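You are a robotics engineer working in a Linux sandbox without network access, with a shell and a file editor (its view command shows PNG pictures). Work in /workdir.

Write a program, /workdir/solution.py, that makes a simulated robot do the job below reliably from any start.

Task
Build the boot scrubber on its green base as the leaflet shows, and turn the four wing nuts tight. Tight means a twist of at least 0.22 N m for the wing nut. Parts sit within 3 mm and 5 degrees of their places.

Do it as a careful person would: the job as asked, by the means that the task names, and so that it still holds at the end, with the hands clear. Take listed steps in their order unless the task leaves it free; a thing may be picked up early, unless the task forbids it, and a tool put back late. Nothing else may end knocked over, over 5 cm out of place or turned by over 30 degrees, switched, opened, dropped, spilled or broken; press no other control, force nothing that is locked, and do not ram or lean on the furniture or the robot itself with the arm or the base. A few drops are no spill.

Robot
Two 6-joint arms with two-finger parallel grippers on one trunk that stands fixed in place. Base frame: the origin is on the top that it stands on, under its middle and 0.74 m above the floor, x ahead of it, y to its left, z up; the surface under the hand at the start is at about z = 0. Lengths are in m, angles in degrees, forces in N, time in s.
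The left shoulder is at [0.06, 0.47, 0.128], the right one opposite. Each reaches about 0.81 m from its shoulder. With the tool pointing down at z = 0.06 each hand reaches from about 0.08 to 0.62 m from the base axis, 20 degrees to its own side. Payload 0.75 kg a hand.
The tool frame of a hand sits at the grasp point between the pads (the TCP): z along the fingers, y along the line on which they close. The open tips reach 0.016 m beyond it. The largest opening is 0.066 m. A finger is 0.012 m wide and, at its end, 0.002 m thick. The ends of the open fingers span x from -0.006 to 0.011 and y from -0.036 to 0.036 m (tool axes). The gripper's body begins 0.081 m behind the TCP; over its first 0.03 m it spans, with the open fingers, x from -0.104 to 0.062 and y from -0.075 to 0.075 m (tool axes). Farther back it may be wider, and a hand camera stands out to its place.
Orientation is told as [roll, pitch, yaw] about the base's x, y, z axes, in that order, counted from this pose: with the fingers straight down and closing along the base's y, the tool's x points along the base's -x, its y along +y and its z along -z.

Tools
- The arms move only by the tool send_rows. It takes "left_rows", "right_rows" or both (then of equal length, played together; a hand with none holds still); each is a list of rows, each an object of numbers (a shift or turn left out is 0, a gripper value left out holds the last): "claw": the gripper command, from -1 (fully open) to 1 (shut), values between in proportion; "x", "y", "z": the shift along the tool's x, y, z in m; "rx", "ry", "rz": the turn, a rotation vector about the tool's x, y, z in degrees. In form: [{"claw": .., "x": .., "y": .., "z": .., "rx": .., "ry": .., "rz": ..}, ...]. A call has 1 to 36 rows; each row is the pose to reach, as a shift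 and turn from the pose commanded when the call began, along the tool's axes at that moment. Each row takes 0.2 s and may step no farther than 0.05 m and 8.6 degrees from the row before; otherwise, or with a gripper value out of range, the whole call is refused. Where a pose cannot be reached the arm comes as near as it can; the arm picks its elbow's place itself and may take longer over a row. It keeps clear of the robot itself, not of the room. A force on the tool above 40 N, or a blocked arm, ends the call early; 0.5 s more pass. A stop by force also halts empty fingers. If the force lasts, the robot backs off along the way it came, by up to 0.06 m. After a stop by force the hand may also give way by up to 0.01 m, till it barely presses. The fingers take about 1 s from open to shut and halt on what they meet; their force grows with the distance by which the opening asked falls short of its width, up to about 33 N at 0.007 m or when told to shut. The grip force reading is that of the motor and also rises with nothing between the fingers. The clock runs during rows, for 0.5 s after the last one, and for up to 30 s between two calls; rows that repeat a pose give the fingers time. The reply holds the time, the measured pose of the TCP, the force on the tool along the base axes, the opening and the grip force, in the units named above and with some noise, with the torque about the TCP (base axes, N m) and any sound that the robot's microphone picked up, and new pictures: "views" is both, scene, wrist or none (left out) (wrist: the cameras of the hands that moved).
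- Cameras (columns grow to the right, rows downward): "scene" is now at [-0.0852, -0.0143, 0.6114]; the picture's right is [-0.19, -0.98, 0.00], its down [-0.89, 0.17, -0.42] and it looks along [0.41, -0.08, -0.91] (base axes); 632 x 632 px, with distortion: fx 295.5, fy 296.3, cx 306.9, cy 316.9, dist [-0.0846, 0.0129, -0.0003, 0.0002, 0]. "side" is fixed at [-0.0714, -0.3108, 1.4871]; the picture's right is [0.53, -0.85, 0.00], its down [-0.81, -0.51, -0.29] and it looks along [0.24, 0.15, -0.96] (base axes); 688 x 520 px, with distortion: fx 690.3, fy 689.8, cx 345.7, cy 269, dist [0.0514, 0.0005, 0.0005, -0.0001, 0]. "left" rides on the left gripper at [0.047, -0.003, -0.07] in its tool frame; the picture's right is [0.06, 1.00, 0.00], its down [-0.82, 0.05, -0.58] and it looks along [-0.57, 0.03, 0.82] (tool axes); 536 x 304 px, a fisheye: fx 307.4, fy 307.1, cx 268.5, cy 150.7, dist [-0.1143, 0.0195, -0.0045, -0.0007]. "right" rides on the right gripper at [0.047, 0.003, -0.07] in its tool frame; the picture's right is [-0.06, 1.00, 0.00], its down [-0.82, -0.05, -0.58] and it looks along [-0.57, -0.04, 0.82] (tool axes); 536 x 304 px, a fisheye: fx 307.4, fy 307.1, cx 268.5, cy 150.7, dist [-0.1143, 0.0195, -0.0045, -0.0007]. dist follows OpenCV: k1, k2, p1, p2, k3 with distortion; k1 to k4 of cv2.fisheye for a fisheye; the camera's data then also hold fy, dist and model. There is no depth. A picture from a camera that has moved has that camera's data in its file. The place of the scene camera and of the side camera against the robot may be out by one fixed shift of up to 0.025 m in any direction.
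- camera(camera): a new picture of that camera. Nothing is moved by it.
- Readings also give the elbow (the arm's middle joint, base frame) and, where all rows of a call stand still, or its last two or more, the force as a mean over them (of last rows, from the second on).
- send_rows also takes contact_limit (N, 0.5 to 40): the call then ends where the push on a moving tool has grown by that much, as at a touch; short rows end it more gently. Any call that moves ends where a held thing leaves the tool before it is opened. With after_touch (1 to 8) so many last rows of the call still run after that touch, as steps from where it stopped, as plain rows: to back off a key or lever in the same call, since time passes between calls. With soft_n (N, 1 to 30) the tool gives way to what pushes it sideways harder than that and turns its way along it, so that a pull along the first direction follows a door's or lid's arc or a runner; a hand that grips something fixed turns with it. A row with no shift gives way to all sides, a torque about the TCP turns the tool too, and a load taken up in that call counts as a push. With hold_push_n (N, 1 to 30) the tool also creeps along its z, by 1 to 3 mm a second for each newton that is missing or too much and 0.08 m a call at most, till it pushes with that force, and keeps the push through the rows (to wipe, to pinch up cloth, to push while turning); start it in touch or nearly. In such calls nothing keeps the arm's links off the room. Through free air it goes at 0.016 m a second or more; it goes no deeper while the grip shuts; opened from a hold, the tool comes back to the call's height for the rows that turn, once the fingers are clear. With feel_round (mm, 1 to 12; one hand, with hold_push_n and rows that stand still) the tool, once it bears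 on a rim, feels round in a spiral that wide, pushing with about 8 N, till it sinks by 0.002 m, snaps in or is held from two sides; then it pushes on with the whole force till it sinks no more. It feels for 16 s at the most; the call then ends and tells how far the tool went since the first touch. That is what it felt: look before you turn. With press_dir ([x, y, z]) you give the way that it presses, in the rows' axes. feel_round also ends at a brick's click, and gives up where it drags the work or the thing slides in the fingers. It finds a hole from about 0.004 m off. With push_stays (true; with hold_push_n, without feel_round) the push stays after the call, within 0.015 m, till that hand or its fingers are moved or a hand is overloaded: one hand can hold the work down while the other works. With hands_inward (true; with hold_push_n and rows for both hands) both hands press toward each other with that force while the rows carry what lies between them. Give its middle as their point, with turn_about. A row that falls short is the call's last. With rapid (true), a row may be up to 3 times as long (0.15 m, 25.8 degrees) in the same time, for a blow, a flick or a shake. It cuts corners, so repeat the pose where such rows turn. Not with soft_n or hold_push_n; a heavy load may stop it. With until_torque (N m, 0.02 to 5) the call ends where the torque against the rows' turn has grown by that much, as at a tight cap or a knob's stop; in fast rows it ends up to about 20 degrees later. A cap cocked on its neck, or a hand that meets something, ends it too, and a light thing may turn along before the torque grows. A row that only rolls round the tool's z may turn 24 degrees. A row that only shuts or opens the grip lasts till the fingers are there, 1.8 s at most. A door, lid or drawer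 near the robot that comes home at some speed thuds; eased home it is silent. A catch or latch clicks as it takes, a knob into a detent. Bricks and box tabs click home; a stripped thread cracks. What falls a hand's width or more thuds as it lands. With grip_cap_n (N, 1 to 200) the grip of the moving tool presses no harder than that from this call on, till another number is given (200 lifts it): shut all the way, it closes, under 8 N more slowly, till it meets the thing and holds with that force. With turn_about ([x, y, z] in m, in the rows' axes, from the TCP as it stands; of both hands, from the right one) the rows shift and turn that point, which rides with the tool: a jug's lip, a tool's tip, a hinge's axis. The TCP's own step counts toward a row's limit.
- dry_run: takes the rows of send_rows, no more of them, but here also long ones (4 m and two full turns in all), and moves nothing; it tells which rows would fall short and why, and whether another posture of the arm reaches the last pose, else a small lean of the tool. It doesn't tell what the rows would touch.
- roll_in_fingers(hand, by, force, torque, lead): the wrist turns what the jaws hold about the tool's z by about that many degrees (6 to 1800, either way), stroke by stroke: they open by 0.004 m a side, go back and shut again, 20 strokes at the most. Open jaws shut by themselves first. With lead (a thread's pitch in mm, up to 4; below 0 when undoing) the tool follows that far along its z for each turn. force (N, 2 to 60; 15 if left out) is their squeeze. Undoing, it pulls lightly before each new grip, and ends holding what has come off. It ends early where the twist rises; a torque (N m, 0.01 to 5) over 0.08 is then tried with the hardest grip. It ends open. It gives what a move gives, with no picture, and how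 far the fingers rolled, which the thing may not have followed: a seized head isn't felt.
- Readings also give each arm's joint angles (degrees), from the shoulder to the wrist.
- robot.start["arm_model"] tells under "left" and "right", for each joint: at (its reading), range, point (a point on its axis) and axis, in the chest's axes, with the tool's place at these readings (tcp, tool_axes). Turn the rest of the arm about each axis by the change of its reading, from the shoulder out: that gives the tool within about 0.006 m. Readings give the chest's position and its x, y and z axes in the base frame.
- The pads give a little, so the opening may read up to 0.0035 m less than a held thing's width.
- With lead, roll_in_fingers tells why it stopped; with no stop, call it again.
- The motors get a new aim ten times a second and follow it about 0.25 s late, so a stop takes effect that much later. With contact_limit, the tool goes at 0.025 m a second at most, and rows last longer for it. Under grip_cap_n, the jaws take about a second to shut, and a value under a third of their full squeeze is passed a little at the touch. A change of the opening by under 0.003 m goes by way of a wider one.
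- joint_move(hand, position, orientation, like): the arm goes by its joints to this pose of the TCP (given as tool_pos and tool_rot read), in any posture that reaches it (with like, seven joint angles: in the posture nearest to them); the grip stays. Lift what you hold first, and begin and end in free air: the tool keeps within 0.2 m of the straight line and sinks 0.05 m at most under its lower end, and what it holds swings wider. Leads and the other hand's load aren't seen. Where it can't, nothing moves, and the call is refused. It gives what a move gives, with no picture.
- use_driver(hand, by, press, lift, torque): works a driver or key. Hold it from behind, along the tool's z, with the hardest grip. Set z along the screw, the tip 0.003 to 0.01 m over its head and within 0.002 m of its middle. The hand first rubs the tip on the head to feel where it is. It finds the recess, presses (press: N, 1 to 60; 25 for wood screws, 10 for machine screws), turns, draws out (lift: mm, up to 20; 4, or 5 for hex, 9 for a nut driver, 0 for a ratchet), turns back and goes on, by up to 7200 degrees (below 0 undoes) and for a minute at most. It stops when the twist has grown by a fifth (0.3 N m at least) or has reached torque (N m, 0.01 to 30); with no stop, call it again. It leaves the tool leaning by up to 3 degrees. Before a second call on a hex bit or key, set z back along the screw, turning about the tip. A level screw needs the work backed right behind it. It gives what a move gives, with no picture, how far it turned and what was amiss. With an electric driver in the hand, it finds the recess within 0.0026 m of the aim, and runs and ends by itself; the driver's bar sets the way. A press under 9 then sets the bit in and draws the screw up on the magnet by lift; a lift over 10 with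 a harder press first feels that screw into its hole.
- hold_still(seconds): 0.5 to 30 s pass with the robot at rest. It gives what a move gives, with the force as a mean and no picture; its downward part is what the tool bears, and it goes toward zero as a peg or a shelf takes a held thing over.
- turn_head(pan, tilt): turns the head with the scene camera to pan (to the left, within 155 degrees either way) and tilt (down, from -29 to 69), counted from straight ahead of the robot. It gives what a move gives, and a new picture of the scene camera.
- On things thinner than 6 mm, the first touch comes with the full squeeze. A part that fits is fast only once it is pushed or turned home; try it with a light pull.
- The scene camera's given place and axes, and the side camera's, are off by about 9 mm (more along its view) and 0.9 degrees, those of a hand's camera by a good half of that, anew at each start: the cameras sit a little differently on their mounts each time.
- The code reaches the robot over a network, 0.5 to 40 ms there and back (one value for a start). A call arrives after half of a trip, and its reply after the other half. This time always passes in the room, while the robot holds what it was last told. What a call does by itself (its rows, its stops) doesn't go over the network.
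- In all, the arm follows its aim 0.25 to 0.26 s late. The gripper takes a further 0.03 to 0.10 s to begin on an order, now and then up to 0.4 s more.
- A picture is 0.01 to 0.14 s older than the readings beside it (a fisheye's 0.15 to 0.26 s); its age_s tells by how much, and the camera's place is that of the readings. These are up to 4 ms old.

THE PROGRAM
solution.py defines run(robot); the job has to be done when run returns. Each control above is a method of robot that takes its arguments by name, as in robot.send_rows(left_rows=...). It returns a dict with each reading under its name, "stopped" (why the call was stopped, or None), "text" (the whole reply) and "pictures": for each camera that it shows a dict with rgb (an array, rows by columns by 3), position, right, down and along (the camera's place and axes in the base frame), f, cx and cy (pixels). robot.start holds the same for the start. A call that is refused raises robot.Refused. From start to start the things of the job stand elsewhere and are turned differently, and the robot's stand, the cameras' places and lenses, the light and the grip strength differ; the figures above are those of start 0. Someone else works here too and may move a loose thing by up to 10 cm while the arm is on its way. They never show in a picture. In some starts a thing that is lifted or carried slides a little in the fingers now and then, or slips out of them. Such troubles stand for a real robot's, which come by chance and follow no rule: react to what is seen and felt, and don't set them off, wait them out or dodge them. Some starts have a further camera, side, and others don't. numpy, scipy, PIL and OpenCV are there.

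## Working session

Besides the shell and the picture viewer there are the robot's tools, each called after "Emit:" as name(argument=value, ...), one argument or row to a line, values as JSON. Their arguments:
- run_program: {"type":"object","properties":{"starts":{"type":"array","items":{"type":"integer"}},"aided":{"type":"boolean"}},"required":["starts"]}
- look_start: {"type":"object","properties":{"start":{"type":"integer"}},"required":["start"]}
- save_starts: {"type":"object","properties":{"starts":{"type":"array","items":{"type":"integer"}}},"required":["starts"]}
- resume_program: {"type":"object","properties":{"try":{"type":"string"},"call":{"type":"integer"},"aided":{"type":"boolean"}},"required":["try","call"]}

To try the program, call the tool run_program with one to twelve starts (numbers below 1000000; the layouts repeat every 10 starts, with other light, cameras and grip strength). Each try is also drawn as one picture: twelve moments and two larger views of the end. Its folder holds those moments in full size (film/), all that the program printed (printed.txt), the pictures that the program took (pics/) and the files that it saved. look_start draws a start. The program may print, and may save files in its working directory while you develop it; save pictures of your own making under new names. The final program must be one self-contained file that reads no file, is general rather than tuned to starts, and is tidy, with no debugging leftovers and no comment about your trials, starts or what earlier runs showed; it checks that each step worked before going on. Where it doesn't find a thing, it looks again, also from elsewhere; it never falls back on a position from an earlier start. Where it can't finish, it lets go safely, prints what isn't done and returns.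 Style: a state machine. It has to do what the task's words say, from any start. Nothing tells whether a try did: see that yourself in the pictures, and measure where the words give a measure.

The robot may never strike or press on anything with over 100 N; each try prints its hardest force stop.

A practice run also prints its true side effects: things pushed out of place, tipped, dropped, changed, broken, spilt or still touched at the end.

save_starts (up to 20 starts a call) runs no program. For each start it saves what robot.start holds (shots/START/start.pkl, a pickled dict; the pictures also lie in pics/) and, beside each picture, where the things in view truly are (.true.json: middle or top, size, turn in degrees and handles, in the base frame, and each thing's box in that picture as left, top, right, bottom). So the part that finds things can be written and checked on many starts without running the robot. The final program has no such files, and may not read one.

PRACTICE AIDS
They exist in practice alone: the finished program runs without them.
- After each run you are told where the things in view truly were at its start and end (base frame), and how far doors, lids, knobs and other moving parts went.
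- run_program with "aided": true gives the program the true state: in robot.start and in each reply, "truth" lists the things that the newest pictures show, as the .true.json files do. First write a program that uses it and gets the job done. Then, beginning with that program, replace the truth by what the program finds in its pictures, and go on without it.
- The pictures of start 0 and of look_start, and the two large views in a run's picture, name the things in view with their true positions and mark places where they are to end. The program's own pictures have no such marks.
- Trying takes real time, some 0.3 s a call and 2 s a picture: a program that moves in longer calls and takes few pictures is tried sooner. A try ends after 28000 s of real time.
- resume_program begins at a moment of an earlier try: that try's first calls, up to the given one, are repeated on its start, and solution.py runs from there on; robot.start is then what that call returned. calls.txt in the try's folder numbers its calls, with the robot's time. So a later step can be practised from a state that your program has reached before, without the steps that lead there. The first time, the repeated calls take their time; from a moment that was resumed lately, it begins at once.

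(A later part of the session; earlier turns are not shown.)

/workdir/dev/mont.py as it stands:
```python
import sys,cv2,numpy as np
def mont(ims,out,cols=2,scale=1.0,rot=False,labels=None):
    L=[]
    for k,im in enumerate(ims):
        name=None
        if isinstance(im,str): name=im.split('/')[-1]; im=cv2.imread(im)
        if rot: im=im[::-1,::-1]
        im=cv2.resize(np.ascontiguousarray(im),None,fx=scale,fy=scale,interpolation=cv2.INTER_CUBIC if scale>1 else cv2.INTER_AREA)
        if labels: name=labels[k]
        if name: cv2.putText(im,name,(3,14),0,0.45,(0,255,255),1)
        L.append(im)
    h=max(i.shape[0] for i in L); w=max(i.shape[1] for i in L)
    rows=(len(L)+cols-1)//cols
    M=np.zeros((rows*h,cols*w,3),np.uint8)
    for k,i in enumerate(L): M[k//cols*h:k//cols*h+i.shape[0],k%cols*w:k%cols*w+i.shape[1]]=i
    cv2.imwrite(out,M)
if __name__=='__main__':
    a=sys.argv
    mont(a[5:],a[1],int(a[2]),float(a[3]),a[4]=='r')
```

```bash
cd /workdir; cat dev/dbg.py dev/e10.py dev/rec.py; head -60 runs/022_start50/log.txt | cut -c1-220
```

```text
from lib import *
SC=np.array([1e3,1e3,1e3,1/DEG,1/DEG,1/DEG])
_log=[None]; CALLS=[0]; NOW=[0.0]; TRUTH={}; _n=[0]
def log(*a):
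    if _log[0] is None: _log[0]=open('log.txt','a')
    print('[%d %.0f c%.0f]'%(CALLS[0],NOW[0],time.process_time()),*[np.round(x,2) if isinstance(x,(np.ndarray,float)) else x for x in a],file=_log[0],flush=True)
class Spy:
    def __init__(s,robot): s._r=robot; s.start=robot.start; s.Refused=robot.Refused; s.last=robot.start
    def __getattr__(s,name):
        f=getattr(s._r,name)
        def g(**k):
            r=f(**k); CALLS[0]+=1; NOW[0]=r.get('time_s',NOW[0]); s.last=r
            if r.get('truth'): TRUTH['now']=r['truth']
            t=r.get('text','')
            if r.get('stopped') or 'out of reach' in t or any(not a.startswith(('left','right','chest','pictures','truth','text','head','time_s','stopped','taken','stops so far')) for a in r): log('!!',name,(r.get('stopped') or '')[:90],{a:b for a,b in r.items() if not a.startswith(('left','right','chest','pictures','truth','text','head','time_s','stopped','stops so far'))},[a for a in r if 'reach' in a])
            return r
        return g
def overlay(view,bodies,scene,scale=1.0):
    im=cv2.resize(np.ascontiguousarray(view.rgb[...,::-1]),None,fx=scale,fy=scale,interpolation=cv2.INTER_CUBIC)
    for b in bodies:
        e=Edges(view,b,scene)
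        if not len(e.points): continue
        off,tr=e.search(2)
        for p,o,t in zip(e.pixels,off,tr):
            c=(0,255,0) if t>0.25 and abs(o)<0.5 else (0,255,255) if t>0.25 and abs(o)<1 else (0,0,255) if t>0.25 else (255,0,255)
            q=(p+0.5)*scale-0.5; cv2.circle(im,(int(q[0]*8),int(q[1]*8)),6,c,-1,cv2.LINE_AA,3)
    return im
def snap(tag,ims):
    h=max(i.shape[0] for i in ims); name='d%03d_%d_%s.jpg'%(CALLS[0],_n[0],tag); _n[0]=(_n[0]+1)%10
    cv2.imwrite(name,np.hstack([np.pad(i,((0,h-i.shape[0]),(0,0),(0,0))) for i in ims]),[1,90]); return name
_fit=fit
def fit(sightings,beliefs,reaches=(6,3,2)):
    s=_fit(sightings,beliefs,reaches); tag=sys._getframe(1).f_code.co_name
    if tag not in ('place_head','find_leaflet','sight_fingers'):
        V=list(dict.fromkeys(v for v,_,_ in sightings))
        name=snap(tag,[overlay(v,[b for w,b,_ in sightings if w is v],[c for w,_,c in sightings if w is v][0],1.5) for v in V])
    else: name=tag
    if tag!='place_head': log('   fit',name,' '.join('%.0f/%.0f'%tuple(x) for x in s),*['| '+' '.join('%.1f'%x for x in b.strain()*b.sigma*SC) for b in beliefs])
    return s
def truth_of(part):
    name=part.kind.name.split()[-2:]; c=carry(part.frame,(lambda p:(p.min(0)+p.max(0))/2)(np.concatenate([s.corners for s in part.solids])))
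    T=[t for t in TRUTH.get('now',[]) if name[0] in t['name']]
    if not T: return 'no truth'
    t=min(T,key=lambda t:norm(np.array(t['centre'])-c))
    return 'truth-est %s yaw %.1f'%(((np.array(t['centre'])-c)*1e3).round(1),wrap(t['yaw']*DEG-yaw_of(part.frame),np.pi/2)/DEG)
def save_state(b):
    c=b.cell; B=b.bench
    pickle.dump(dict(arms=[(a.calibration,a.mount,a.trim,a.finger_sighting,a.base_sightings) for a in b.arms],base=B.base.frame,leaf=[l.frame for l in B.leaflet],head=(B.head_shift,B.head_turn),
        parts=[(p.kind.name,p.frame,p.seat) for p in B.parts],racks=[r.frame for r in B.racks],upset=[k.name for k in B.upset],unexplained=B.unexplained,step=None if b.surveyed_for is None else [k.name for k in b.surveyed_for],calls=CALLS[0]),open('state_%d.pkl'%CALLS[0],'wb'))
def load_state(b,path):
    S=pickle.load(open(path,'rb')); B=b.bench; CALLS[0]=S['calls']
    for a,s in zip(b.arms,S['arms']): a.calibration,a.mount,a.trim,a.finger_sighting,a.base_sightings=s; a.lose_aim()
    B.base=Body(BASE,S['base']); B.leaflet=[Body(LEAFLET,f) for f in S['leaf']]; B.head_shift,B.head_turn=S['head']; B.parts=[]
    for n,f,seat in S['parts']:
        p=Part([k for k in SEARCH_ORDER if k.name==n][0],f); p.seat=seat; B.parts.append(p)
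    b.surveyed_for=[k for k in SEARCH_ORDER if k.name in S['step']] if isinstance(S['step'],list) else None; b.ready=True
    B.upset={k for k in SEARCH_ORDER if k.name in S.get('upset',[])}; B.racks=[Body(RACK,flattened(f)) for f in S.get('racks',[])]; B.unexplained=S.get('unexplained',B.unexplained)
def wrap_log(cls,name,after):
    f=getattr(cls,name)
    def g(self,*a,**k):
        r=f(self,*a,**k); after(self,r,*a,**k); return r
    g.__name__=name; setattr(cls,name,g)
def _glide(arm,r,tool,*a,**k):
    if VERBOSE: log('     glide',arm.side[0],'z %.1f'%(tool[2,3]*1e3),'err',(gap(arm.tool,tool)*SC).round(1),'F',arm.reply[arm.side+'_wrist_force'],'o %.1f'%(arm.opening*1e3),'STOP' if r else '')
VERBOSE=True
wrap_log(Arm,'glide',_glide)
wrap_log(Cell,'survey',lambda c,r,*a,**k:log('stock',' '.join('%s(%d,%d)'%(p.kind.name[:3],*(p.frame[:2,3]*1e3)) for p in c.bench.parts if p.seat is None)))
wrap_log(Cell,'adjust',lambda c,r:log('adjust',r,c.bench.base.frame[:3,3]*1e3,yaw_of(c.bench.base.frame)/DEG))
wrap_log(Builder,'measure_held',lambda b,r,**k:log('  held %.2f'%r,b.watching,'from target',(gap(b.move.part.frame,b.move.target)*SC).round(1),'in hand',(gap(inverse(b.move.grip.tool@b.cell.held[b.move.arm][1]),pose())*SC).round(1)))
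_ag=agreement
def agreement(view,body,scene):
    a=_ag(view,body,scene); log('   agree %.2f'%a,sys._getframe(1).f_code.co_name); return a
MOVES=[]
_send=Arm.send
def send(arm,aims,opening=None,**o):
    before=(NOW[0],arm.aim,arm.reading,arm.aim_age<np.inf); r=_send(arm,aims,opening,**o)
    MOVES.append((arm.side,before,np.array(aims,np.float32),NOW[0],arm.reading,arm.load,bool(r),sys._getframe(1).f_locals.get('free',False),sys._getframe(1).f_locals.get('last'),arm.trim.copy(),o)); return r
Arm.send=send
def drive(robot,resume=None,until=None):
    import traceback
    robot=Spy(robot); t=time.time()
    if resume and 'left' not in robot.start.get('pictures',{}) or resume and 'right' not in robot.start['pictures'] or resume and 'left_tool_pos' not in robot.start:
        r=dict(robot._r.hold_still(seconds=0.5)); r['pictures']={s:robot._r.camera(camera=s)['pictures'][s] for s in SHOULDERS}; robot.start=r
    b=Builder(robot); state=b.get_ready
    if resume: load_state(b,resume); b.cell.adjust(); CALLS[0]+=3; state=b.choose
    while state:
        name=state.__name__
        if name=='choose': save_state(b)
        if until and until(b,name): break
        m=b.move; log('==',name,*([m.arm.side,m.part.kind.name,'seat',m.seat,'tilt %.0f'%(m.grip.tilt/DEG),'at',(m.part.frame[:3,3]*1e3).round(),round(yaw_of(m.part.frame)/DEG),'to',(m.target[:2,3]*1e3).round()] if name in('inspect','grasp','draw_near') else []))
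        def logged():
            try: return state()
            except Exception as e:
                log('SETBACK',name,repr(e),'' if isinstance(e,Setback) else traceback.format_exc()); raise
        logged.__name__=name
        try:
            if name in('finish','report'): state=b.advance(state)
            else: state=b.advance(logged)
        except Exception: print('CRASH',traceback.format_exc()[-300:]); break
    print('t %.0f calls %d'%(NOW[0],CALLS[0]))
    log('real %.0f'%(time.time()-t)); pickle.dump(MOVES,open('moves.pkl','wb')); return b
wrap_log(Builder,'twist_torque',lambda b,r:log('    torque',r,'J6 %.1f'%(b.move.arm.reading[5]/DEG),'z %.1f'%((b.move.arm.tool@inverse(b.move.grip.tool)-b.move.target)[2,3]*1e3),'o %.1f'%(b.move.arm.opening*1e3),'F',b.move.arm.reply[b.move.arm.side+'_wrist_force']))
wrap_log(Bench,'still_there',lambda B,r,*a:log('  still_there',r))
wrap_log(Bench,'pinpoint',lambda B,r,v,p,*a:log('  pinpoint',r,(p.frame[:3,3]*1e3).round(1),round(yaw_of(p.frame)/DEG,1)))
wrap_log(Builder,'on_pegs',lambda b,r:log('  on_pegs',r))
wrap_log(Builder,'feel_around',lambda b,r,*a:log('  FEEL',a))
wrap_log(Arm,'set_opening',lambda a,r,o:log('     open',a.side[0],'%.1f -> %.1f'%(o*1e3,r*1e3)))
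wrap_log(Cell,'go_and_see',lambda c,r,arm,*a,**k:log('  go_and_see',arm.side[0],r))
from dbg import *
RESUME=None
def run(robot): drive(robot,RESUME)
from lib import *
import re,types
START=pickle.load(open('/workdir/shots/0/start.pkl','rb')) if os.path.exists('/workdir/shots/0/start.pkl') else pickle.load(open(sorted(glob.glob('/workdir/shots/*/start.pkl'))[0],'rb'))
class FakeRobot:
    start=START
    class Refused(Exception): pass
def builder_at(run,call):
    """a Builder with the last saved state before the call"""
    fs=sorted((int(re.findall(r'\d+',os.path.basename(f))[0]),f) for f in glob.glob('/workdir/runs/%s/state_*.pkl'%run))
    f=[f for n,f in fs if n<=call][-1]; S=pickle.load(open(f,'rb')); b=Builder(FakeRobot()); B=b.bench
    for a,s in zip(b.arms,S['arms']): a.calibration,a.mount,a.trim,a.finger_sighting,a.base_sightings=s
    B.base=Body(BASE,S['base']); B.leaflet=[Body(LEAFLET,f) for f in S['leaf']]; B.head_shift,B.head_turn=S['head']; B.parts=[]
    for n,f,seat in S['parts']:
        p=Part([k for k in SEARCH_ORDER if k.name==n][0],f); p.seat=seat; B.parts.append(p)
    B.racks=[Body(RACK,flattened(f)) for f in S.get('racks',[])]; B.unexplained=S.get('unexplained',B.unexplained); B.upset={k for k in SEARCH_ORDER if k.name in S.get('upset',[])}
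    return b
_P={}
def view_at(b,run,call,opening=WIDE_OPEN):
    if run not in _P: _P[run]=pics_of(run)[0]
    f=_P[run][call]; side=os.path.basename(f)[:-4].split('_')[1]; v=View(load_pic(f))
    if side=='scene':
        b.bench.place_head(v); return v,None
    arm=b.arms[side=='right']; arm.reading=joints_for(side,v.given@inverse(arm.given_mount)); arm.opening=opening
    v.frame,v.screens=arm.tool@arm.mount,finger_bodies(arm.tool,opening); return v,arm
def loglines(run):
    for l in open('/workdir/runs/%s/log.txt'%run):
        m=re.match(r'\[(\d+) (\d+) c\d+\] (.*)',l)
        if m: yield int(m[1]),int(m[2]),m[3]
def nums(s): return [float(x) for x in re.findall(r'-?\d+\.?\d*(?:e-?\d+)?',s)]
[0 0 c0] == get_ready
[8 11 c3]    fit sight_fingers 84/130 82/129 83/126 84/129 79/117 83/121 | 5.3 -2.3 10.0 0.3 -0.1 -0.4
[16 25 c5]    fit sight_fingers 77/119 76/120 79/120 75/118 76/113 66/112 | -3.1 -3.3 5.0 0.1 -1.0 0.5
[19 32 c5]    fit d019_0_find_base.jpg 182/203 | -10.8 -1.2 13.8 -0.3 -0.7 -0.0
[19 32 c6]    fit find_leaflet 71/158 72/149 4/10 | 5.2 -11.1 0.0 0.0 -0.4 0.2
[22 46 c6]    fit d022_1_sight_base.jpg 249/281 | -1.9 1.6 0.9 0.1 0.0 1.3
[22 46 c6] adjust 0.21 [ 320.39 -146.74    2.99] 0.88
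[24 48 c6]    fit d024_2_sight_base.jpg 243/263 | -2.0 -0.5 1.3 -0.0 -0.1 0.2
[24 48 c6] adjust 0.31 [ 318.33 -147.37    2.98] -0.35
[26 51 c6]    fit d026_3_sight_base.jpg 233/270 | 0.0 0.3 0.7 0.0 -0.1 -0.1
[28 54 c6]    fit d028_4_sight_base.jpg 232/258 | 1.2 0.1 -0.3 0.0 -0.1 0.1
[31 57 c6]    fit d031_5_sight_base.jpg 239/261 | 0.4 0.5 0.1 -0.0 0.0 -0.1
[36 79 c6]    fit d036_6_sight_base.jpg 213/247 | -10.2 -4.3 -2.5 -0.7 1.4 0.2
[36 79 c7] adjust 0.46 [ 313.93 -148.65    2.91] -0.18
[38 81 c7]    fit d038_7_sight_base.jpg 255/278 | 4.2 -2.0 -3.5 -0.1 -0.7 0.4
[38 81 c7] adjust 0.46 [ 315.69 -147.86    2.91] -0.04
[40 85 c7]    fit d040_8_sight_base.jpg 249/289 | 1.5 -1.5 2.1 -0.3 0.2 0.2
[42 92 c7]    fit d042_9_sight_base.jpg 279/323 | -1.3 -1.9 -0.1 -0.7 0.1 -0.0
[45 96 c7]    fit d045_0_sight_base.jpg 195/219 | 0.7 1.4 0.1 -0.3 -0.1 -0.1
[47 107 c8] adjust 0.68 [ 315.28 -148.48    2.64] 0.05
[47 107 c8] == choose
[50 112 c8]    fit find_leaflet 4/10 72/158 72/149 | 7.0 -10.0 0.0 0.0 -0.4 0.4
[50 112 c8] stock sid(290,-336) sid(288,-440) red(237,283) red(399,91) bla(109,132) bla(487,-124) cov(232,-564) scr(257,375) scr(513,107) spa(399,-610) spa(421,-374) spa(477,-248) spa(583,-99) win(395,-536) win(443,-168)
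[50 112 c9] == inspect right red sole brush seat 0 tilt 16 at [399.  92.   0.] 53 to [ 315. -171.]
[52 125 c9]   go_and_see r True
[53 125 c9]    fit d053_1_try_posture.jpg 72/80 | 0.3 -0.4 -0.5 0.0 0.0 -0.4
[53 125 c9]   pinpoint True [395.3  87.9  -0.5] 52.2
[53 125 c9] == grasp right red sole brush seat 0 tilt 16 at [395.  88.  -1.] 52 to [ 315. -171.]
[55 128 c9]    fit d055_2_still_there.jpg 0/0 | 0.0 0.0 0.0 0.0 0.0 0.0
[55 128 c9]   still_there False
[55 128 c9] SETBACK grasp Setback('the red sole brush has been moved') 
[55 128 c9] == recover
[56 129 c9]      open r 50.0 -> 50.0
[57 131 c9]      glide r z 95.6 err [-1.6 -0.5 -0.2 -0.2  0.3 -0.2] F [3.6, 5.1, -0.4] o 50.0 
[57 131 c9] == choose
[62 151 c10] stock sid(287,-336) sid(288,-440) red(399,91) red(235,283) bla(487,-124) bla(109,132) cov(235,-564) scr(255,373) scr(513,103) spa(399,-612) spa(421,-374) spa(475,-246) spa(579,-99) win(395,-536) win(443,-168
[62 151 c10] == inspect right red sole brush seat 0 tilt 16 at [399.  92.   0.] 53 to [ 315. -171.]
[65 165 c10]   go_and_see r True
[66 165 c10]    fit d066_3_try_posture.jpg 67/80 | -0.1 -0.2 -0.4 0.0 0.0 -0.6
[66 165 c10]   pinpoint True [395.1  87.9  -0.4] 52.3
[66 165 c10] == grasp right red sole brush seat 0 tilt 16 at [395.  88.  -0.] 52 to [ 315. -171.]
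[68 168 c10]    fit d068_4_still_there.jpg 0/0 | 0.0 0.0 0.0 0.0 0.0 0.0
[68 168 c10]   still_there False
[68 168 c10] SETBACK grasp Setback('the red sole brush has been moved') 
[68 168 c10] == recover
[69 169 c10]      open r 50.0 -> 50.0
[70 171 c10]      glide r z 96.3 err [-0.2 -0.6 -2.5 -0.4  0.3 -0.2] F [-4.5, -7.9, -1.7] o 50.0 
[70 171 c10] == choose
[75 191 c11] stock sid(290,-336) sid(290,-440) red(395,87) red(239,283) bla(111,132) bla(487,-124) cov(235,-564) scr(259,377) scr(513,107) spa(399,-612) spa(419,-372) spa(475,-246) spa(579,-101) win(395,-536) win(491,-36
[75 191 c11] == inspect right red sole brush seat 0 tilt 16 at [395.  88.   0.] 56 to [ 315. -171.]
[77 205 c11]   go_and_see r True
[78 205 c11]    fit d078_5_try_posture.jpg 67/79 | 0.1 -0.4 -0.6 0.0 0.1 -0.5
[78 205 c11]    fit d078_6_try_posture.jpg 43/102 | 1.4 0.5 0.1 0.5 0.0 -0.4
[78 205 c11]   pinpoint True [395.   87.7  -0.6] 52.2
[78 205 c11] == grasp right red sole brush seat 0 tilt 16 at [395.  88.  -1.] 52 to [ 315. -171.]
[81 208 c11]    fit d081_7_still_there.jpg 0/0 | 0.0 0.0 0.0 0.0 0.0 0.0
[81 208 c11]   still_there False
[81 208 c11] SETBACK grasp Setback('the red sole brush has been moved') 
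[81 208 c11] == recover
[82 209 c11]      open r 50.0 -> 50.0
```

View /workdir/runs/022_start50/d055_2_still_there.jpg

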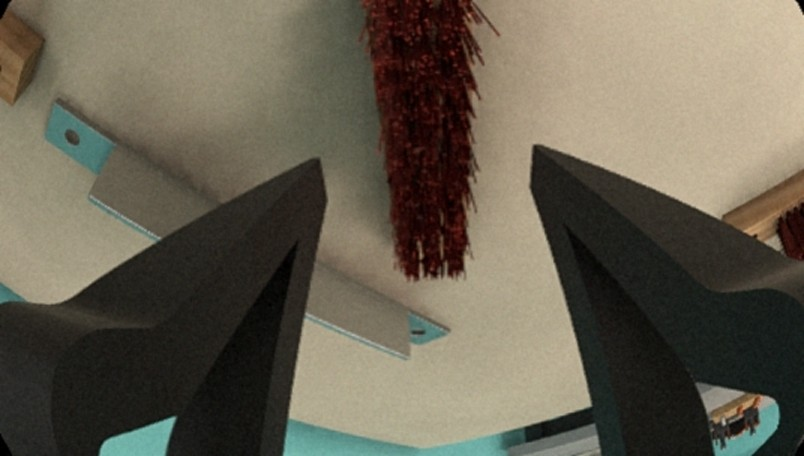

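```bash
cd /workdir; cat src/h_kinds.py src/e_parts.py; grep -h -B3 "still_there False" runs/022_start5*/log.txt | grep -E "fit|agree" | cut -c1-120 | awk '{$1="";$2="";$3="";print}' | head -40
```

```text
# ---------------------------------------------------------------- the kinds of part and their places

class Grip:
    """A way to hold a part: the middle of the fingertips goes to `point` (mm, in the part's frame).

    With a `roll` the fingers take a fallen part by its top and bottom, or from below. It is then put down
    with a `lean` (about x, then y), as nearly upright as the hand allows, and tips over by itself."""

    def __init__(self, point, width, slack, yaw, tilt, cost=0.0, roll=0, lean=(0, 0)):
        rolled = turn(X * roll * DEG)
        tip = np.array(point) * MM + rolled @ Z * 5 * MM * abs(np.sin(tilt * DEG))
        self.tool = pose(tip, rolled @ turn(Z * yaw * DEG) @ turn(Y * tilt * DEG) @ DOWN) @ pose(-PAD)
        self.width, self.opening = width * MM, (width + 2 * slack) * MM
        self.tilt, self.cost = abs(tilt) * DEG, cost + abs(tilt) / 10
        self.lean = pose(rotation=turn(Y * lean[1] * DEG) @ turn(X * lean[0] * DEG))

    def set_over_table(self, solids):
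        """Raises the leaning pose till both part and hand clear the table. A drop adds to the cost."""
        tool = self.lean @ self.tool
        part, *hand = (body.corners()[:, 2].min() for body in
                       (Body(solids, self.lean), Body(PALM, tool), *finger_bodies(tool, self.opening)))
        drop = max(0, part - min(hand) + MM)
        self.lean, self.cost = raised(self.lean, drop - part), self.cost + drop / (2 * MM)


def grips(points, width, slack, yaws=(0, 180), roll=0):
    return [Grip(point, width, slack, yaw, tilt, 1.5 * rank ** 0.5, roll, (-34 * np.sign(roll), 0))
            for rank, point in enumerate(points) for yaw in yaws
            for tilt in (0, 8, -8, 16, -16, 26, -26, 36, -36, 45, -45)]


def hooks(xs, near, far, z):
    """Shut fingers that reach over a bare end of a part, from either side, to draw it nearer."""
    return [Grip((x, y, z), 0, 0, yaw, -tilt)
            for x in xs for y, yaw in ((far + 10, 90), (near - 10, -90)) for tilt in (36, 44, 52)]


class Posture:
    """A way in which a part lies, given over a flat pose at which its pattern is to be seen."""

    def __init__(self, pattern, least_score, turned=(0, 0, 0), shift=(0, 0, 0), level=0, yaws=(0,), wobble=0.3):
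        """`yaws` are turns that the pattern cannot tell apart; the part may rock about x by `wobble`."""
        self.pattern, self.least_score, self.level = pattern, least_score, level * MM
        self.rest = pose(np.array(shift) * MM, Rotation.from_euler("zyx", turned[::-1], degrees=True).as_matrix())
        self.yaws, self.wobble, self.fallen = np.array(yaws) * DEG, wobble * DEG, any(turned)


class Kind:
    def __init__(self, name, solids, mass, holes, turns, seats, postures, holds, rescues=(), draws=()):
        """`turns` are the yaws that leave the part looking the same; seats are (x, y, z, yaw) on the base.

        `holds` grip the upright part, `rescues` the fallen one, and `draws` hook one that is out of reach."""
        self.name, self.solids, self.mass, self.postures = name, solids, mass, postures
        self.holes = np.outer(holes, X) * MM
        self.peg = (PIN_TOP if seats[0][2] < PIN_TOP else STUD_TOP) * MM
        self.turns = [flat_pose(0, 0, 0, yaw * DEG) for yaw in turns]
        self.seats = [flat_pose(x * MM, y * MM, z * MM, yaw * DEG) for x, y, z, yaw in seats]
        self.grips, self.rescues, self.draws = sorted(holds, key=lambda grip: grip.cost), rescues, draws
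        for grip in rescues:
            grip.set_over_table(solids)


def sole_kind(name, colour, y):
    return Kind(name + " sole brush", sole_brush(colour), 0.07, (-68, 68), (0, 180), [(0, a * y, 6, 0) for a in SIGNS],
                [Posture(sole_pattern(colour), 0.4), Posture(fallen_sole_pattern(colour), 0.4, (-90, 0, 0), (0, 0, 14), wobble=4)],
                grips([(x, 0, 7) for x in (0, 36, -36, 64, -64)], 28, 7),
                grips([(60 * a, 3, 8) for a in SIGNS], 16, 7, roll=90), hooks((-68, 68), -14, 14, 6))


ROUND = range(0, 360, 30)
BLACK_SOLE, RED_SOLE = sole_kind("black", BLACK, 69), sole_kind("red", RED, 23)
BAR = Kind("scraper bar", SCRAPER_BAR, 0.2, (-112, 112), (0,), [(68 * a, 0, 22, -90 * a) for a in SIGNS],
           [Posture(BAR_PATTERN, 0.35, yaws=(0, 180)), Posture(FALLEN_BAR_PATTERN, 0.35, (-90, 0, 0), (0, -13, 13), yaws=(0, 180))],
           grips([(x, 11.5, 14) for x in (0, 40, -40, 72, -72)], 3, 9),
           grips([(x, 2, 2) for x in (0, 40, -40)], 4, 6, roll=90), hooks((-110, 110), -9, 9, -1))
SPACER = Kind("spacer tube", SPACER_TUBE, 0.02, (0,), ROUND, [(x, y, 26, 0) for x, y in STUDS],
              [Posture(SPACER_PATTERN, 0.3), Posture(FALLEN_SPACER_PATTERN, 0.3, (0, 90, 0), (-17.5, 0, 10.9), yaws=range(0, 180, 30))],
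              grips([(0, 0, 16)], 21.8, 8, ROUND),
              [Grip((3, 0, z), 21.8, 8, 90 - 90 * a, -a * tilt, 0, flip, (flip, max(tilt - 58, 0)))
               for z, flip in ((17, 0), (18, 180)) for a in SIGNS for tilt in (45, 58, 68, 76)])
SIDE = Kind("side brush", SIDE_BRUSH, 0.16, (-68, 68), (0,), [(0, 112 * a, 61, 90 + 90 * a) for a in SIGNS],
            [Posture(SIDE_PATTERN, 0.45), Posture(FALLEN_SIDE_PATTERN, 0.45, (90, 0, 0), (0, 20, 17))],
            grips([(64 * a, 0, z) for z in (18, 30) for a in SIGNS], 34, 7),
            grips([(66 * a, -5, 20) for a in SIGNS], 40, 7, roll=-90), hooks((-70, 70), -17, 17, 30))
STRIP = Kind("cover strip", COVER_STRIP, 0.04, (-68, 68), (0, 180), [(0, 112 * a, 101, 0) for a in SIGNS],
             [Posture(STRIP_PATTERN, 0.55, level=level) for level in (0, RACK_TOP)],
             grips([(x, 0, 1.5) for x in (0, 24, -24, 56, -56)], 28, 6), draws=hooks((-68, 68), -14, 14, 0))
NUT = Kind("wing nut", WING_NUT, 0.02, (0,), ROUND, [(x, y, 109, 0) for x, y in STUDS],
           [Posture(NUT_PATTERN, 0.45, yaws=range(0, 180, 30)),
            *(Posture(NUT_PATTERN, 0.35, (-90, 0, roll), (0, -7, 8.4), yaws=ROUND, wobble=3) for roll in (-22, 22)),
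            Posture(NUT_PATTERN, 0.35, (180, 0, 0), (0, 0, 19), yaws=range(0, 180, 30))],
           grips([(0, 0, 3)], 17.5, 7),
           grips([(0, 3, 6)], 12, 4, roll=90) + [Grip((0, 0, 11), 17.5, 7, yaw, tilt, 0, 180, (180, -2 * tilt * a))
                                                 for yaw, a in ((0, 1), (180, -1)) for tilt in (-42, 42)])
STEPS = ((RED_SOLE, BLACK_SOLE), (BAR,), (SPACER,), (SIDE,), (STRIP,), (NUT,))
SEARCH_ORDER = (SIDE, RED_SOLE, BLACK_SOLE, STRIP, BAR, SPACER, NUT)


class Part(Body):
    def __init__(self, kind, frame):
        super().__init__(kind.solids, frame)
        self.kind, self.seat = kind, None

    @property
    def upright(self):
        return self.frame[2, 2] > 0.9

    @property
    def grips(self):
        return self.kind.grips if self.upright else self.kind.rescues

    def is_among(self, parts, radius):
        return any(part.kind is self.kind and norm(part.frame[:2, 3] - self.frame[:2, 3]) < radius for part in parts)


# ---------------------------------------------------------------- the kit and the hands (mm)

SIGNS = (-1, 1)
STUDS = [(68 * a, 112 * b) for a in SIGNS for b in SIGNS]
STUD_TOP, PIN_TOP, RACK_TOP, FEET = 121, 20, 14, 3 * MM
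BASE = ([box((-94.7, 94.7), (-134.6, 134.6), (0, 6), GREEN)]
        + [lathe(x, y, [(10.4, 6), (10.4, 22)], GREEN) for x, y in STUDS]
        + [lathe(x, y, [(3.75, 22), (3.75, STUD_TOP - 0.8), (3, STUD_TOP)], STEEL) for x, y in STUDS]
        + [lathe(68 * a, y, [(2.5, 6), (2.5, PIN_TOP - 2), (1, PIN_TOP)], STEEL, 12)
           for a in SIGNS for y in (-69, -23, 23, 69)])


def sole_brush(colour):
    return [box((-85, 85), (-14, 14), (0, 16), WOOD), box((-46, 46), (-11, 11), (16, 45), colour, False),
            *(mouth(68 * a, 0, 16, 3.3) for a in SIGNS)]


SCRAPER_BAR = [box((-128, 128), (-13, 13), (0, 4), STEEL), box((-91, 91), (10, 13), (4, 31.9), BLADE),
               box((-91, 91), (10, 13), (31.9, 32), RIDGE), *(mouth(112 * a, 0, 4, 4.4, RIDGE) for a in SIGNS)]
SIDE_BRUSH = [box((-85, 85), (-17, 17), (0, 40), WOOD), box((-50, 50), (17, 46), (4, 36), YELLOW, False),
              *(mouth(68 * a, 0, 40, 4.4) for a in SIGNS)]
COVER_STRIP = [box((-85, 85), (-14, 14), (0, 8), GREEN), *(mouth(68 * a, 0, 8, 4.4) for a in SIGNS)]
RACK = [box((38 * a, 52 * a), (-22, 22), (0, RACK_TOP - 3), CLUTTER, False) for a in SIGNS]
SPACER_TUBE = [lathe(0, 0, [(10.9, 0), (10.9, 35)], BLACK, 24), *(mouth(0, 0, z, 4.5) for z in (0, 35))]
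WING = np.array([(8, 2), (15, 5.5), (19.5, 14), (19.3, 17), (17.3, 19), (13.5, 17.7), (8, 11.5)])
WING_NUT = [lathe(0, 0, [(8.8, 0.2), (8.5, 11.9)], STEEL), mouth(0, 0, 12, 8.5, RIDGE), mouth(0, 0, 12.1, 4.4),
            mouth(0, 0, 0.15, 8.7, RIDGE), mouth(0, 0, 0.05, 4.4),
            *(plate(WING * (a, 1), (-1.8, 1.8), BLADE) for a in SIGNS),
            *(plate(np.r_[WING[i:i + 2], WING[i:i + 2] + (0, 0.15)] * (a, 1), (-1.8, 1.8), RIDGE)
              for a in SIGNS for i in (4, 5))]
LEAFLET = [plate([(0, 0), (157, 260), (165, 255), (10, 0)], (-217, 217), PAPER)]
PALM = [box((-20, 20), (-75, 75), (-110, -81), CLUTTER, False), box((-38, 32), (-30, 30), (-225, -95), CLUTTER, False),
        box((-104, -38), (-22, 22), (-140, -98), CLUTTER, False), box((20, 62), (-12, 12), (-92, -72), CLUTTER, False)]
ARM_FOOT = [lathe(0, 0, [(108, -128), (108, -120), (72, -50)], CLUTTER, 8, False),
            box((-200, -60), (-50, 50), (-128, -60), CLUTTER, False)]
ARM_LINKS = ([box((-32, 32), (-58, 58), (-55, 18), CLUTTER, False)],
             [box((-24, 24), (-42, 42), (-15, 318), CLUTTER, False), box((-24, 80), (-52, 52), (255, 322), CLUTTER, False)],
             [box((-20, 205), (-48, 48), (-22, 24), CLUTTER, False)],
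             [box((-100, 18), (-36, 36), (-22, 24), CLUTTER, False)])
POLE = [plate([(-27, 0), (27, 0), (-90, 450), (-170, 450)], (-27, 27), CLUTTER, False), lathe(0, 0, [(50, 0), (50, 30)], CLUTTER, 8, False)]


def finger(side, sections, material):
    """The finger on the given side of a shut hand, from (z, x span, y span) sections."""
    return Solid(np.array([(x, side * y, z) for z, xs, ys in sections for x in xs for y in ys]) * MM,
                 material, material != CLUTTER)


FINGER_TIP = [(16, (-1.4, 8.6), (0, 1.6)), (-25, (-16.3, 16.7), (4.1, 19.5))]
FINGER_ROOT = [(-25, (-17, 17.5), (4, 20)), (-58, (-28, 28), (2, 28)), (-81, (-22, 22), (0, 40))]
FINGER_TIPS = {side: [finger(side, FINGER_TIP, BLACK)] for side in SIGNS}
FINGERS = {side: [finger(side, FINGER_TIP, CLUTTER), finger(side, FINGER_ROOT, CLUTTER)] for side in SIGNS}


def finger_bodies(tool, opening, shapes=FINGERS):
    return [Body(shapes[side], tool @ pose(side * opening / 2 * Y)) for side in SIGNS]


def arm_bodies(side, joints, opening):
    *links, tool = link_poses(side, joints)
    return [Body(ARM_FOOT, pose(SHOULDERS[side])), *map(Body, ARM_LINKS, links), Body(PALM, tool),
            *finger_bodies(tool, opening)]


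   fit d055_2_still_there.jpg 0/0 | 0.0 0.0 0.0 0.0 0.0 0.0
   fit d068_4_still_there.jpg 0/0 | 0.0 0.0 0.0 0.0 0.0 0.0
   fit d081_7_still_there.jpg 0/0 | 0.0 0.0 0.0 0.0 0.0 0.0
   fit d093_0_still_there.jpg 0/0 | 0.0 0.0 0.0 0.0 0.0 0.0
   fit d106_3_still_there.jpg 0/0 | 0.0 0.0 0.0 0.0 0.0 0.0
   fit d119_6_still_there.jpg 0/0 | 0.0 0.0 0.0 0.0 0.0 0.0
   fit d132_9_still_there.jpg 0/0 | 0.0 0.0 0.0 0.0 0.0 0.0
   fit d144_2_still_there.jpg 0/0 | 0.0 0.0 0.0 0.0 0.0 0.0
   fit d157_5_still_there.jpg 0/0 | 0.0 0.0 0.0 0.0 0.0 0.0
   fit d1007_0_still_there.jpg 0/85 | 0.0 0.0 0.0 0.0 0.0 0.0
   fit d092_4_still_there.jpg 0/37 | 0.0 0.0 0.0 0.0 0.0 0.0
   fit d103_6_still_there.jpg 10/41 | -0.5 -0.7 -0.1 0.0 0.0 -1.1
   fit d738_9_still_there.jpg 12/49 | 0.2 -0.8 0.1 0.0 0.0 -0.3
   fit d1081_6_still_there.jpg 0/126 | -0.0 -0.0 0.0 0.0 -0.0 -0.0
   fit d1092_9_still_there.jpg 4/122 | -1.2 -0.6 -0.0 0.0 -0.0 -1.2
   fit d1104_4_still_there.jpg 0/126 | 0.0 0.0 0.0 0.0 0.0 0.0
   fit d1113_7_still_there.jpg 1/126 | 0.3 0.2 -0.0 -0.0 0.0 -0.1
   fit d1123_0_still_there.jpg 3/124 | 0.4 0.3 -0.0 -0.0 0.0 -0.2
   fit d1201_1_still_there.jpg 10/113 | -0.3 -0.2 0.0 -0.0 -0.0 -0.5
   fit d1214_6_still_there.jpg 0/121 | 0.0 0.0 0.0 0.0 0.0 0.0
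```

```bash
cd /workdir; cat src/f_search.py | sed -n 1,140p; grep -E "SETBACK" runs/022_start54/log.txt | cut -c1-120; cd runs/022_start54; python3 ../../dev/mont.py /workdir/v/a.png 2 0.8 4 d092_4_still_there.jpg d738_9_still_there.jpg d1081_6_still_there.jpg d1201_1_still_there.jpg
```

```text
# ---------------------------------------------------------------- finding things by their colours

REWARDS = np.zeros((12, 12), np.float32)
REWARDS[:, TABLE] = -1
REWARDS[np.diag_indices(12)] = 1
REWARDS[TABLE] = np.where(np.arange(12) == TABLE, 0, -1)
REWARDS[TABLE, CLUTTER] = REWARDS[CLUTTER] = 0
REWARDS[STEEL, (PAPER, GREEN)] = 0.5
REWARDS[BLADE, (TABLE, PAPER, STEEL)] = (0, 0.7, 1)
REWARDS[PAPER, STEEL] = -1


class Pattern:
    """Points inside a shape, level by level, with the material that a camera should see there."""

    def __init__(self, slices, spacing, period=2 * np.pi):
        """A slice is (material, share of the score, x span, y span, z), in mm."""
        self.groups = []
        for material, share, xs, ys, z in slices:
            axes = [np.linspace(*span, max(2, round(abs(span[1] - span[0]) / spacing) + 1)) for span in (xs, ys)]
            points = np.array(list(itertools.product(*axes))) * MM
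            self.groups.append((material, share / len(points), points, z * MM))
        self.anchor = self.groups[0][2].mean(0)
        radius = max(norm(points).max() for _, _, points, _ in self.groups)
        self.yaw_step, self.period = min(5 * MM / radius, 20 * DEG), period


class Ground:
    """The pictures' labels laid out flat over a patch of the table, at any height."""

    def __init__(self, views, centre=(0.375, 0.0), half=(0.5, 0.9), cell=4 * MM):
        self.views, self.cell, self.labels = views, cell, [view.labels.copy() for view in views]
        self.corner = np.asarray(centre, float)[:2] - half
        self.shape = tuple(np.round(2 * np.broadcast_to(half, 2) / cell).astype(int))
        self.cells = self.corner + cell * np.indices(self.shape).reshape(2, -1).T
        self.pixels = {}
        for view, labels in zip(views, self.labels):
            labels[view.silhouette(view.screens, 4)] = CLUTTER

    def explain(self, bodies, grow=2):
        """Takes known things out of the search."""
        for view, labels in zip(self.views, self.labels):
            labels[view.silhouette(bodies, grow)] = CLUTTER

    def crop_to_table(self):
        """Takes the wall and the floor out of the search."""
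        for view, labels in zip(self.views, self.labels):
            _, patches, stats, _ = cv2.connectedComponentsWithStats(
                cv2.erode((labels == TABLE).astype(np.uint8), np.ones((3, 3), np.uint8)))
            pixels = np.argwhere((stats[:, cv2.CC_STAT_AREA] > 1500)[patches] & (patches > 0))[:, ::-1]
            inside = np.zeros_like(labels)
            if len(pixels):
                cv2.fillConvexPoly(inside, cv2.convexHull(pixels.astype(np.int32)), 1)
            labels[cv2.erode(inside, np.ones((5, 5), np.uint8)) == 0] = CLUTTER

    def layer(self, height):
        height = round(height, 3)
        if height not in self.pixels:
            points = np.c_[self.cells, np.full(len(self.cells), height)]
            index, best, first = np.full(len(points), -1, np.int32), np.full(len(points), 0.4), 0
            for view in self.views:
                pixels, central = view.project(points), unit(points - view.eye) @ view.frame[:3, 2]
                better = view.shows(pixels) & (central > best)
                index[better] = first + np.round(pixels[better]) @ (1, view.rgb.shape[1])
                best[better], first = central[better], first + view.labels.size
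            self.pixels[height] = index
        return np.concatenate([labels.ravel() for labels in self.labels] + [[CLUTTER]])[self.pixels[height]]

    def best(self, pattern, level=0.0, allowed=on_table, yaws=None):
        """The best score and pose of a pattern that rests at the given level.

        The middle of the pattern's first slice has to lie on its own colour, at an allowed place."""
        rewards = [REWARDS[material][self.layer(level + z)] * share for material, share, _, z in pattern.groups]
        anchor = pattern.anchor
        seeds = np.flatnonzero((rewards[0] > 0) & allowed(self.cells))
        seeds = seeds[::len(seeds) // 1500 + 1]
        if yaws is None:
            yaws = np.arange(0, pattern.period, pattern.yaw_step)
        best = (-1.0, None)
        for yaw in yaws if len(seeds) else ():
            spin = turn(Z * yaw)[:2, :2]
            score = 0
            for reward, (_, _, points, _) in zip(rewards, pattern.groups):
                steps = np.round((points - anchor) @ spin.T / self.cell).astype(int) @ (self.shape[1], 1)
                score = score + reward.take(seeds[:, None] + steps, mode="clip").sum(1)
            if score.max() > best[0]:
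                middle = self.cells[seeds[score > score.max() - 0.01]]
                middle = middle[norm(middle - self.cells[seeds[score.argmax()]]) < 15 * MM].mean(0)
                best = (score.max(), flat_pose(*(middle - spin @ anchor), level, yaw))
        return best


def agreement(view, body, scene):
    """How well the picture's colours suit the body where it should show: from -1 to 1."""
    pixels = np.argwhere(view.silhouette([body]) & ~view.silhouette(view.screens, 3))[:, ::-1]
    pixels = pixels[::len(pixels) // 700 + 1]
    pixels = pixels[view.shows(pixels)]
    if len(pixels) < 10:
        return 0.0
    rays = view.rays(pixels)
    depth, material = cast([body], view.eye, rays)
    visible = np.isfinite(depth) & (depth <= cast(scene, view.eye, rays)[0])
    return REWARDS[material, view.labels[pixels[:, 1], pixels[:, 0]]][visible].sum() / (visible.sum() + 1)


def surround(x, y, share, z=0):
    """Slices of bare table on the four sides of a shape."""
    return [(TABLE, share / 4, xs, ys, z) for a in SIGNS
            for xs, ys in (((a * x, a * x), (-y / 2, y / 2)), ((-x / 2, x / 2), (a * y, a * y)))]


def sole_pattern(colour):
    return Pattern([(colour, 0.25, (-42, 42), (-8, 8), 40), (colour, 0.25, (-42, 42), (-8, 8), 22),
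                    (WOOD, 0.25, (-81, -54), (-10, 10), 12), (WOOD, 0.25, (54, 81), (-10, 10), 12)], 9, np.pi)


def fallen_sole_pattern(colour):
    return Pattern([(colour, 0.4, (-42, 42), (20, 41), 22), (WOOD, 0.3, (-81, 81), (3, 13), 26),
                    (WOOD, 0.15, (-81, -54), (3, 13), 8), (WOOD, 0.15, (54, 81), (3, 13), 8)], 8)


BASE_PATTERN = Pattern([(GREEN, 0.2, (-8, 8), (-8, 8), 6), (GREEN, 0.8, (-90, 90), (-130, 130), 6)], 20, np.pi)
SIDE_PATTERN = Pattern([(YELLOW, 0.4, (-45, 45), (22, 42), 33), (WOOD, 0.4, (-81, 81), (-13, 13), 38),
                        (WOOD, 0.2, (-81, 81), (-13, 13), 12)], 11)
FALLEN_SIDE_PATTERN = Pattern([(YELLOW, 0.25, (-45, 45), (-12, 12), 58), (YELLOW, 0.25, (-45, 45), (-12, 12), 40),
                               (WOOD, 0.25, (-81, -58), (-16, 16), 30), (WOOD, 0.25, (58, 81), (-16, 16), 30)], 11, np.pi)
STRIP_PATTERN = Pattern([(GREEN, 1.0, (-82, 82), (-11, 11), 6)], 8, np.pi)
BAR_PATTERN = Pattern([(STEEL, 0.3, (100, 125), (-10, 10), 3), (STEEL, 0.3, (-125, -100), (-10, 10), 3),
                       (BLADE, 0.2, (-90, 90), (-9, 6), 3), (BLADE, 0.2, (-90, 90), (11.5, 11.5), 31)], 8)
FALLEN_BAR_PATTERN = Pattern([(STEEL, 0.5, (-88, 88), (-6, 16), 2), (BLADE, 0.25, (-125, 125), (-11, -11), 6),
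                              (BLADE, 0.25, (-125, 125), (-11, -11), 22)], 8)
SPACER_PATTERN = Pattern([(BLACK, 0.5, (-4, 4), (-4, 4), 28), (BLACK, 0.5, (-4, 4), (-4, 4), 6),
                          *surround(38, 38, 0.8, 18)], 4, 1 * DEG)
FALLEN_SPACER_PATTERN = Pattern([(BLACK, 1.0, (-14, 14), (-6, 6), 12), *surround(34, 24, 0.8, 12)], 4, np.pi)
NUT_PATTERN = Pattern([(STEEL, 0.7, (-5, 5), (-5, 5), 8), (BLADE, 0.15, (11, 17), (0, 0), 14),
                       (BLADE, 0.15, (-17, -11), (0, 0), 14), *surround(30, 30, 0.8, 8)], 4, np.pi)
LEAFLET_PATTERN = Pattern([(PAPER, 0.1, (6, 10), (-4, 4), 12)]
                          + [(PAPER, 0.3, (0.6 * z,) * 2, (-205, 205), z) for z in (12, 130, 250)], 20)


[92 209 c11] SETBACK grasp Setback('the red sole brush has been moved') 
[103 240 c12] SETBACK grasp Setback('the red sole brush has been moved') 
[191 404 c17] SETBACK lower Setback('the red sole brush stuck on its way down') 
[469 890 c36] SETBACK align Setback('the scraper bar does not go on') 
[597 1121 c46] SETBACK align Setback('the scraper bar does not go on') 
[738 1428 c56] SETBACK grasp Setback('the spacer tube has been moved') 
[1081 2153 c75] SETBACK grasp Setback('the cover strip has been moved') 
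[1092 2185 c76] SETBACK grasp Setback('the cover strip has been moved') 
[1104 2212 c78] SETBACK grasp Setback('the cover strip has been moved') 
[1113 2234 c79] SETBACK grasp Setback('the cover strip has been moved') 
[1123 2257 c80] SETBACK grasp Setback('the cover strip has been moved') 
[1136 2293 c81] SETBACK search Setback('no cover strip is found that can be taken') 
[1139 2298 c81] SETBACK choose Setback('no part gets to its seat') 
[1201 2452 c87] SETBACK grasp Setback('the cover strip has been moved') 
[1214 2488 c88] SETBACK grasp Setback('the cover strip has been moved') 
```

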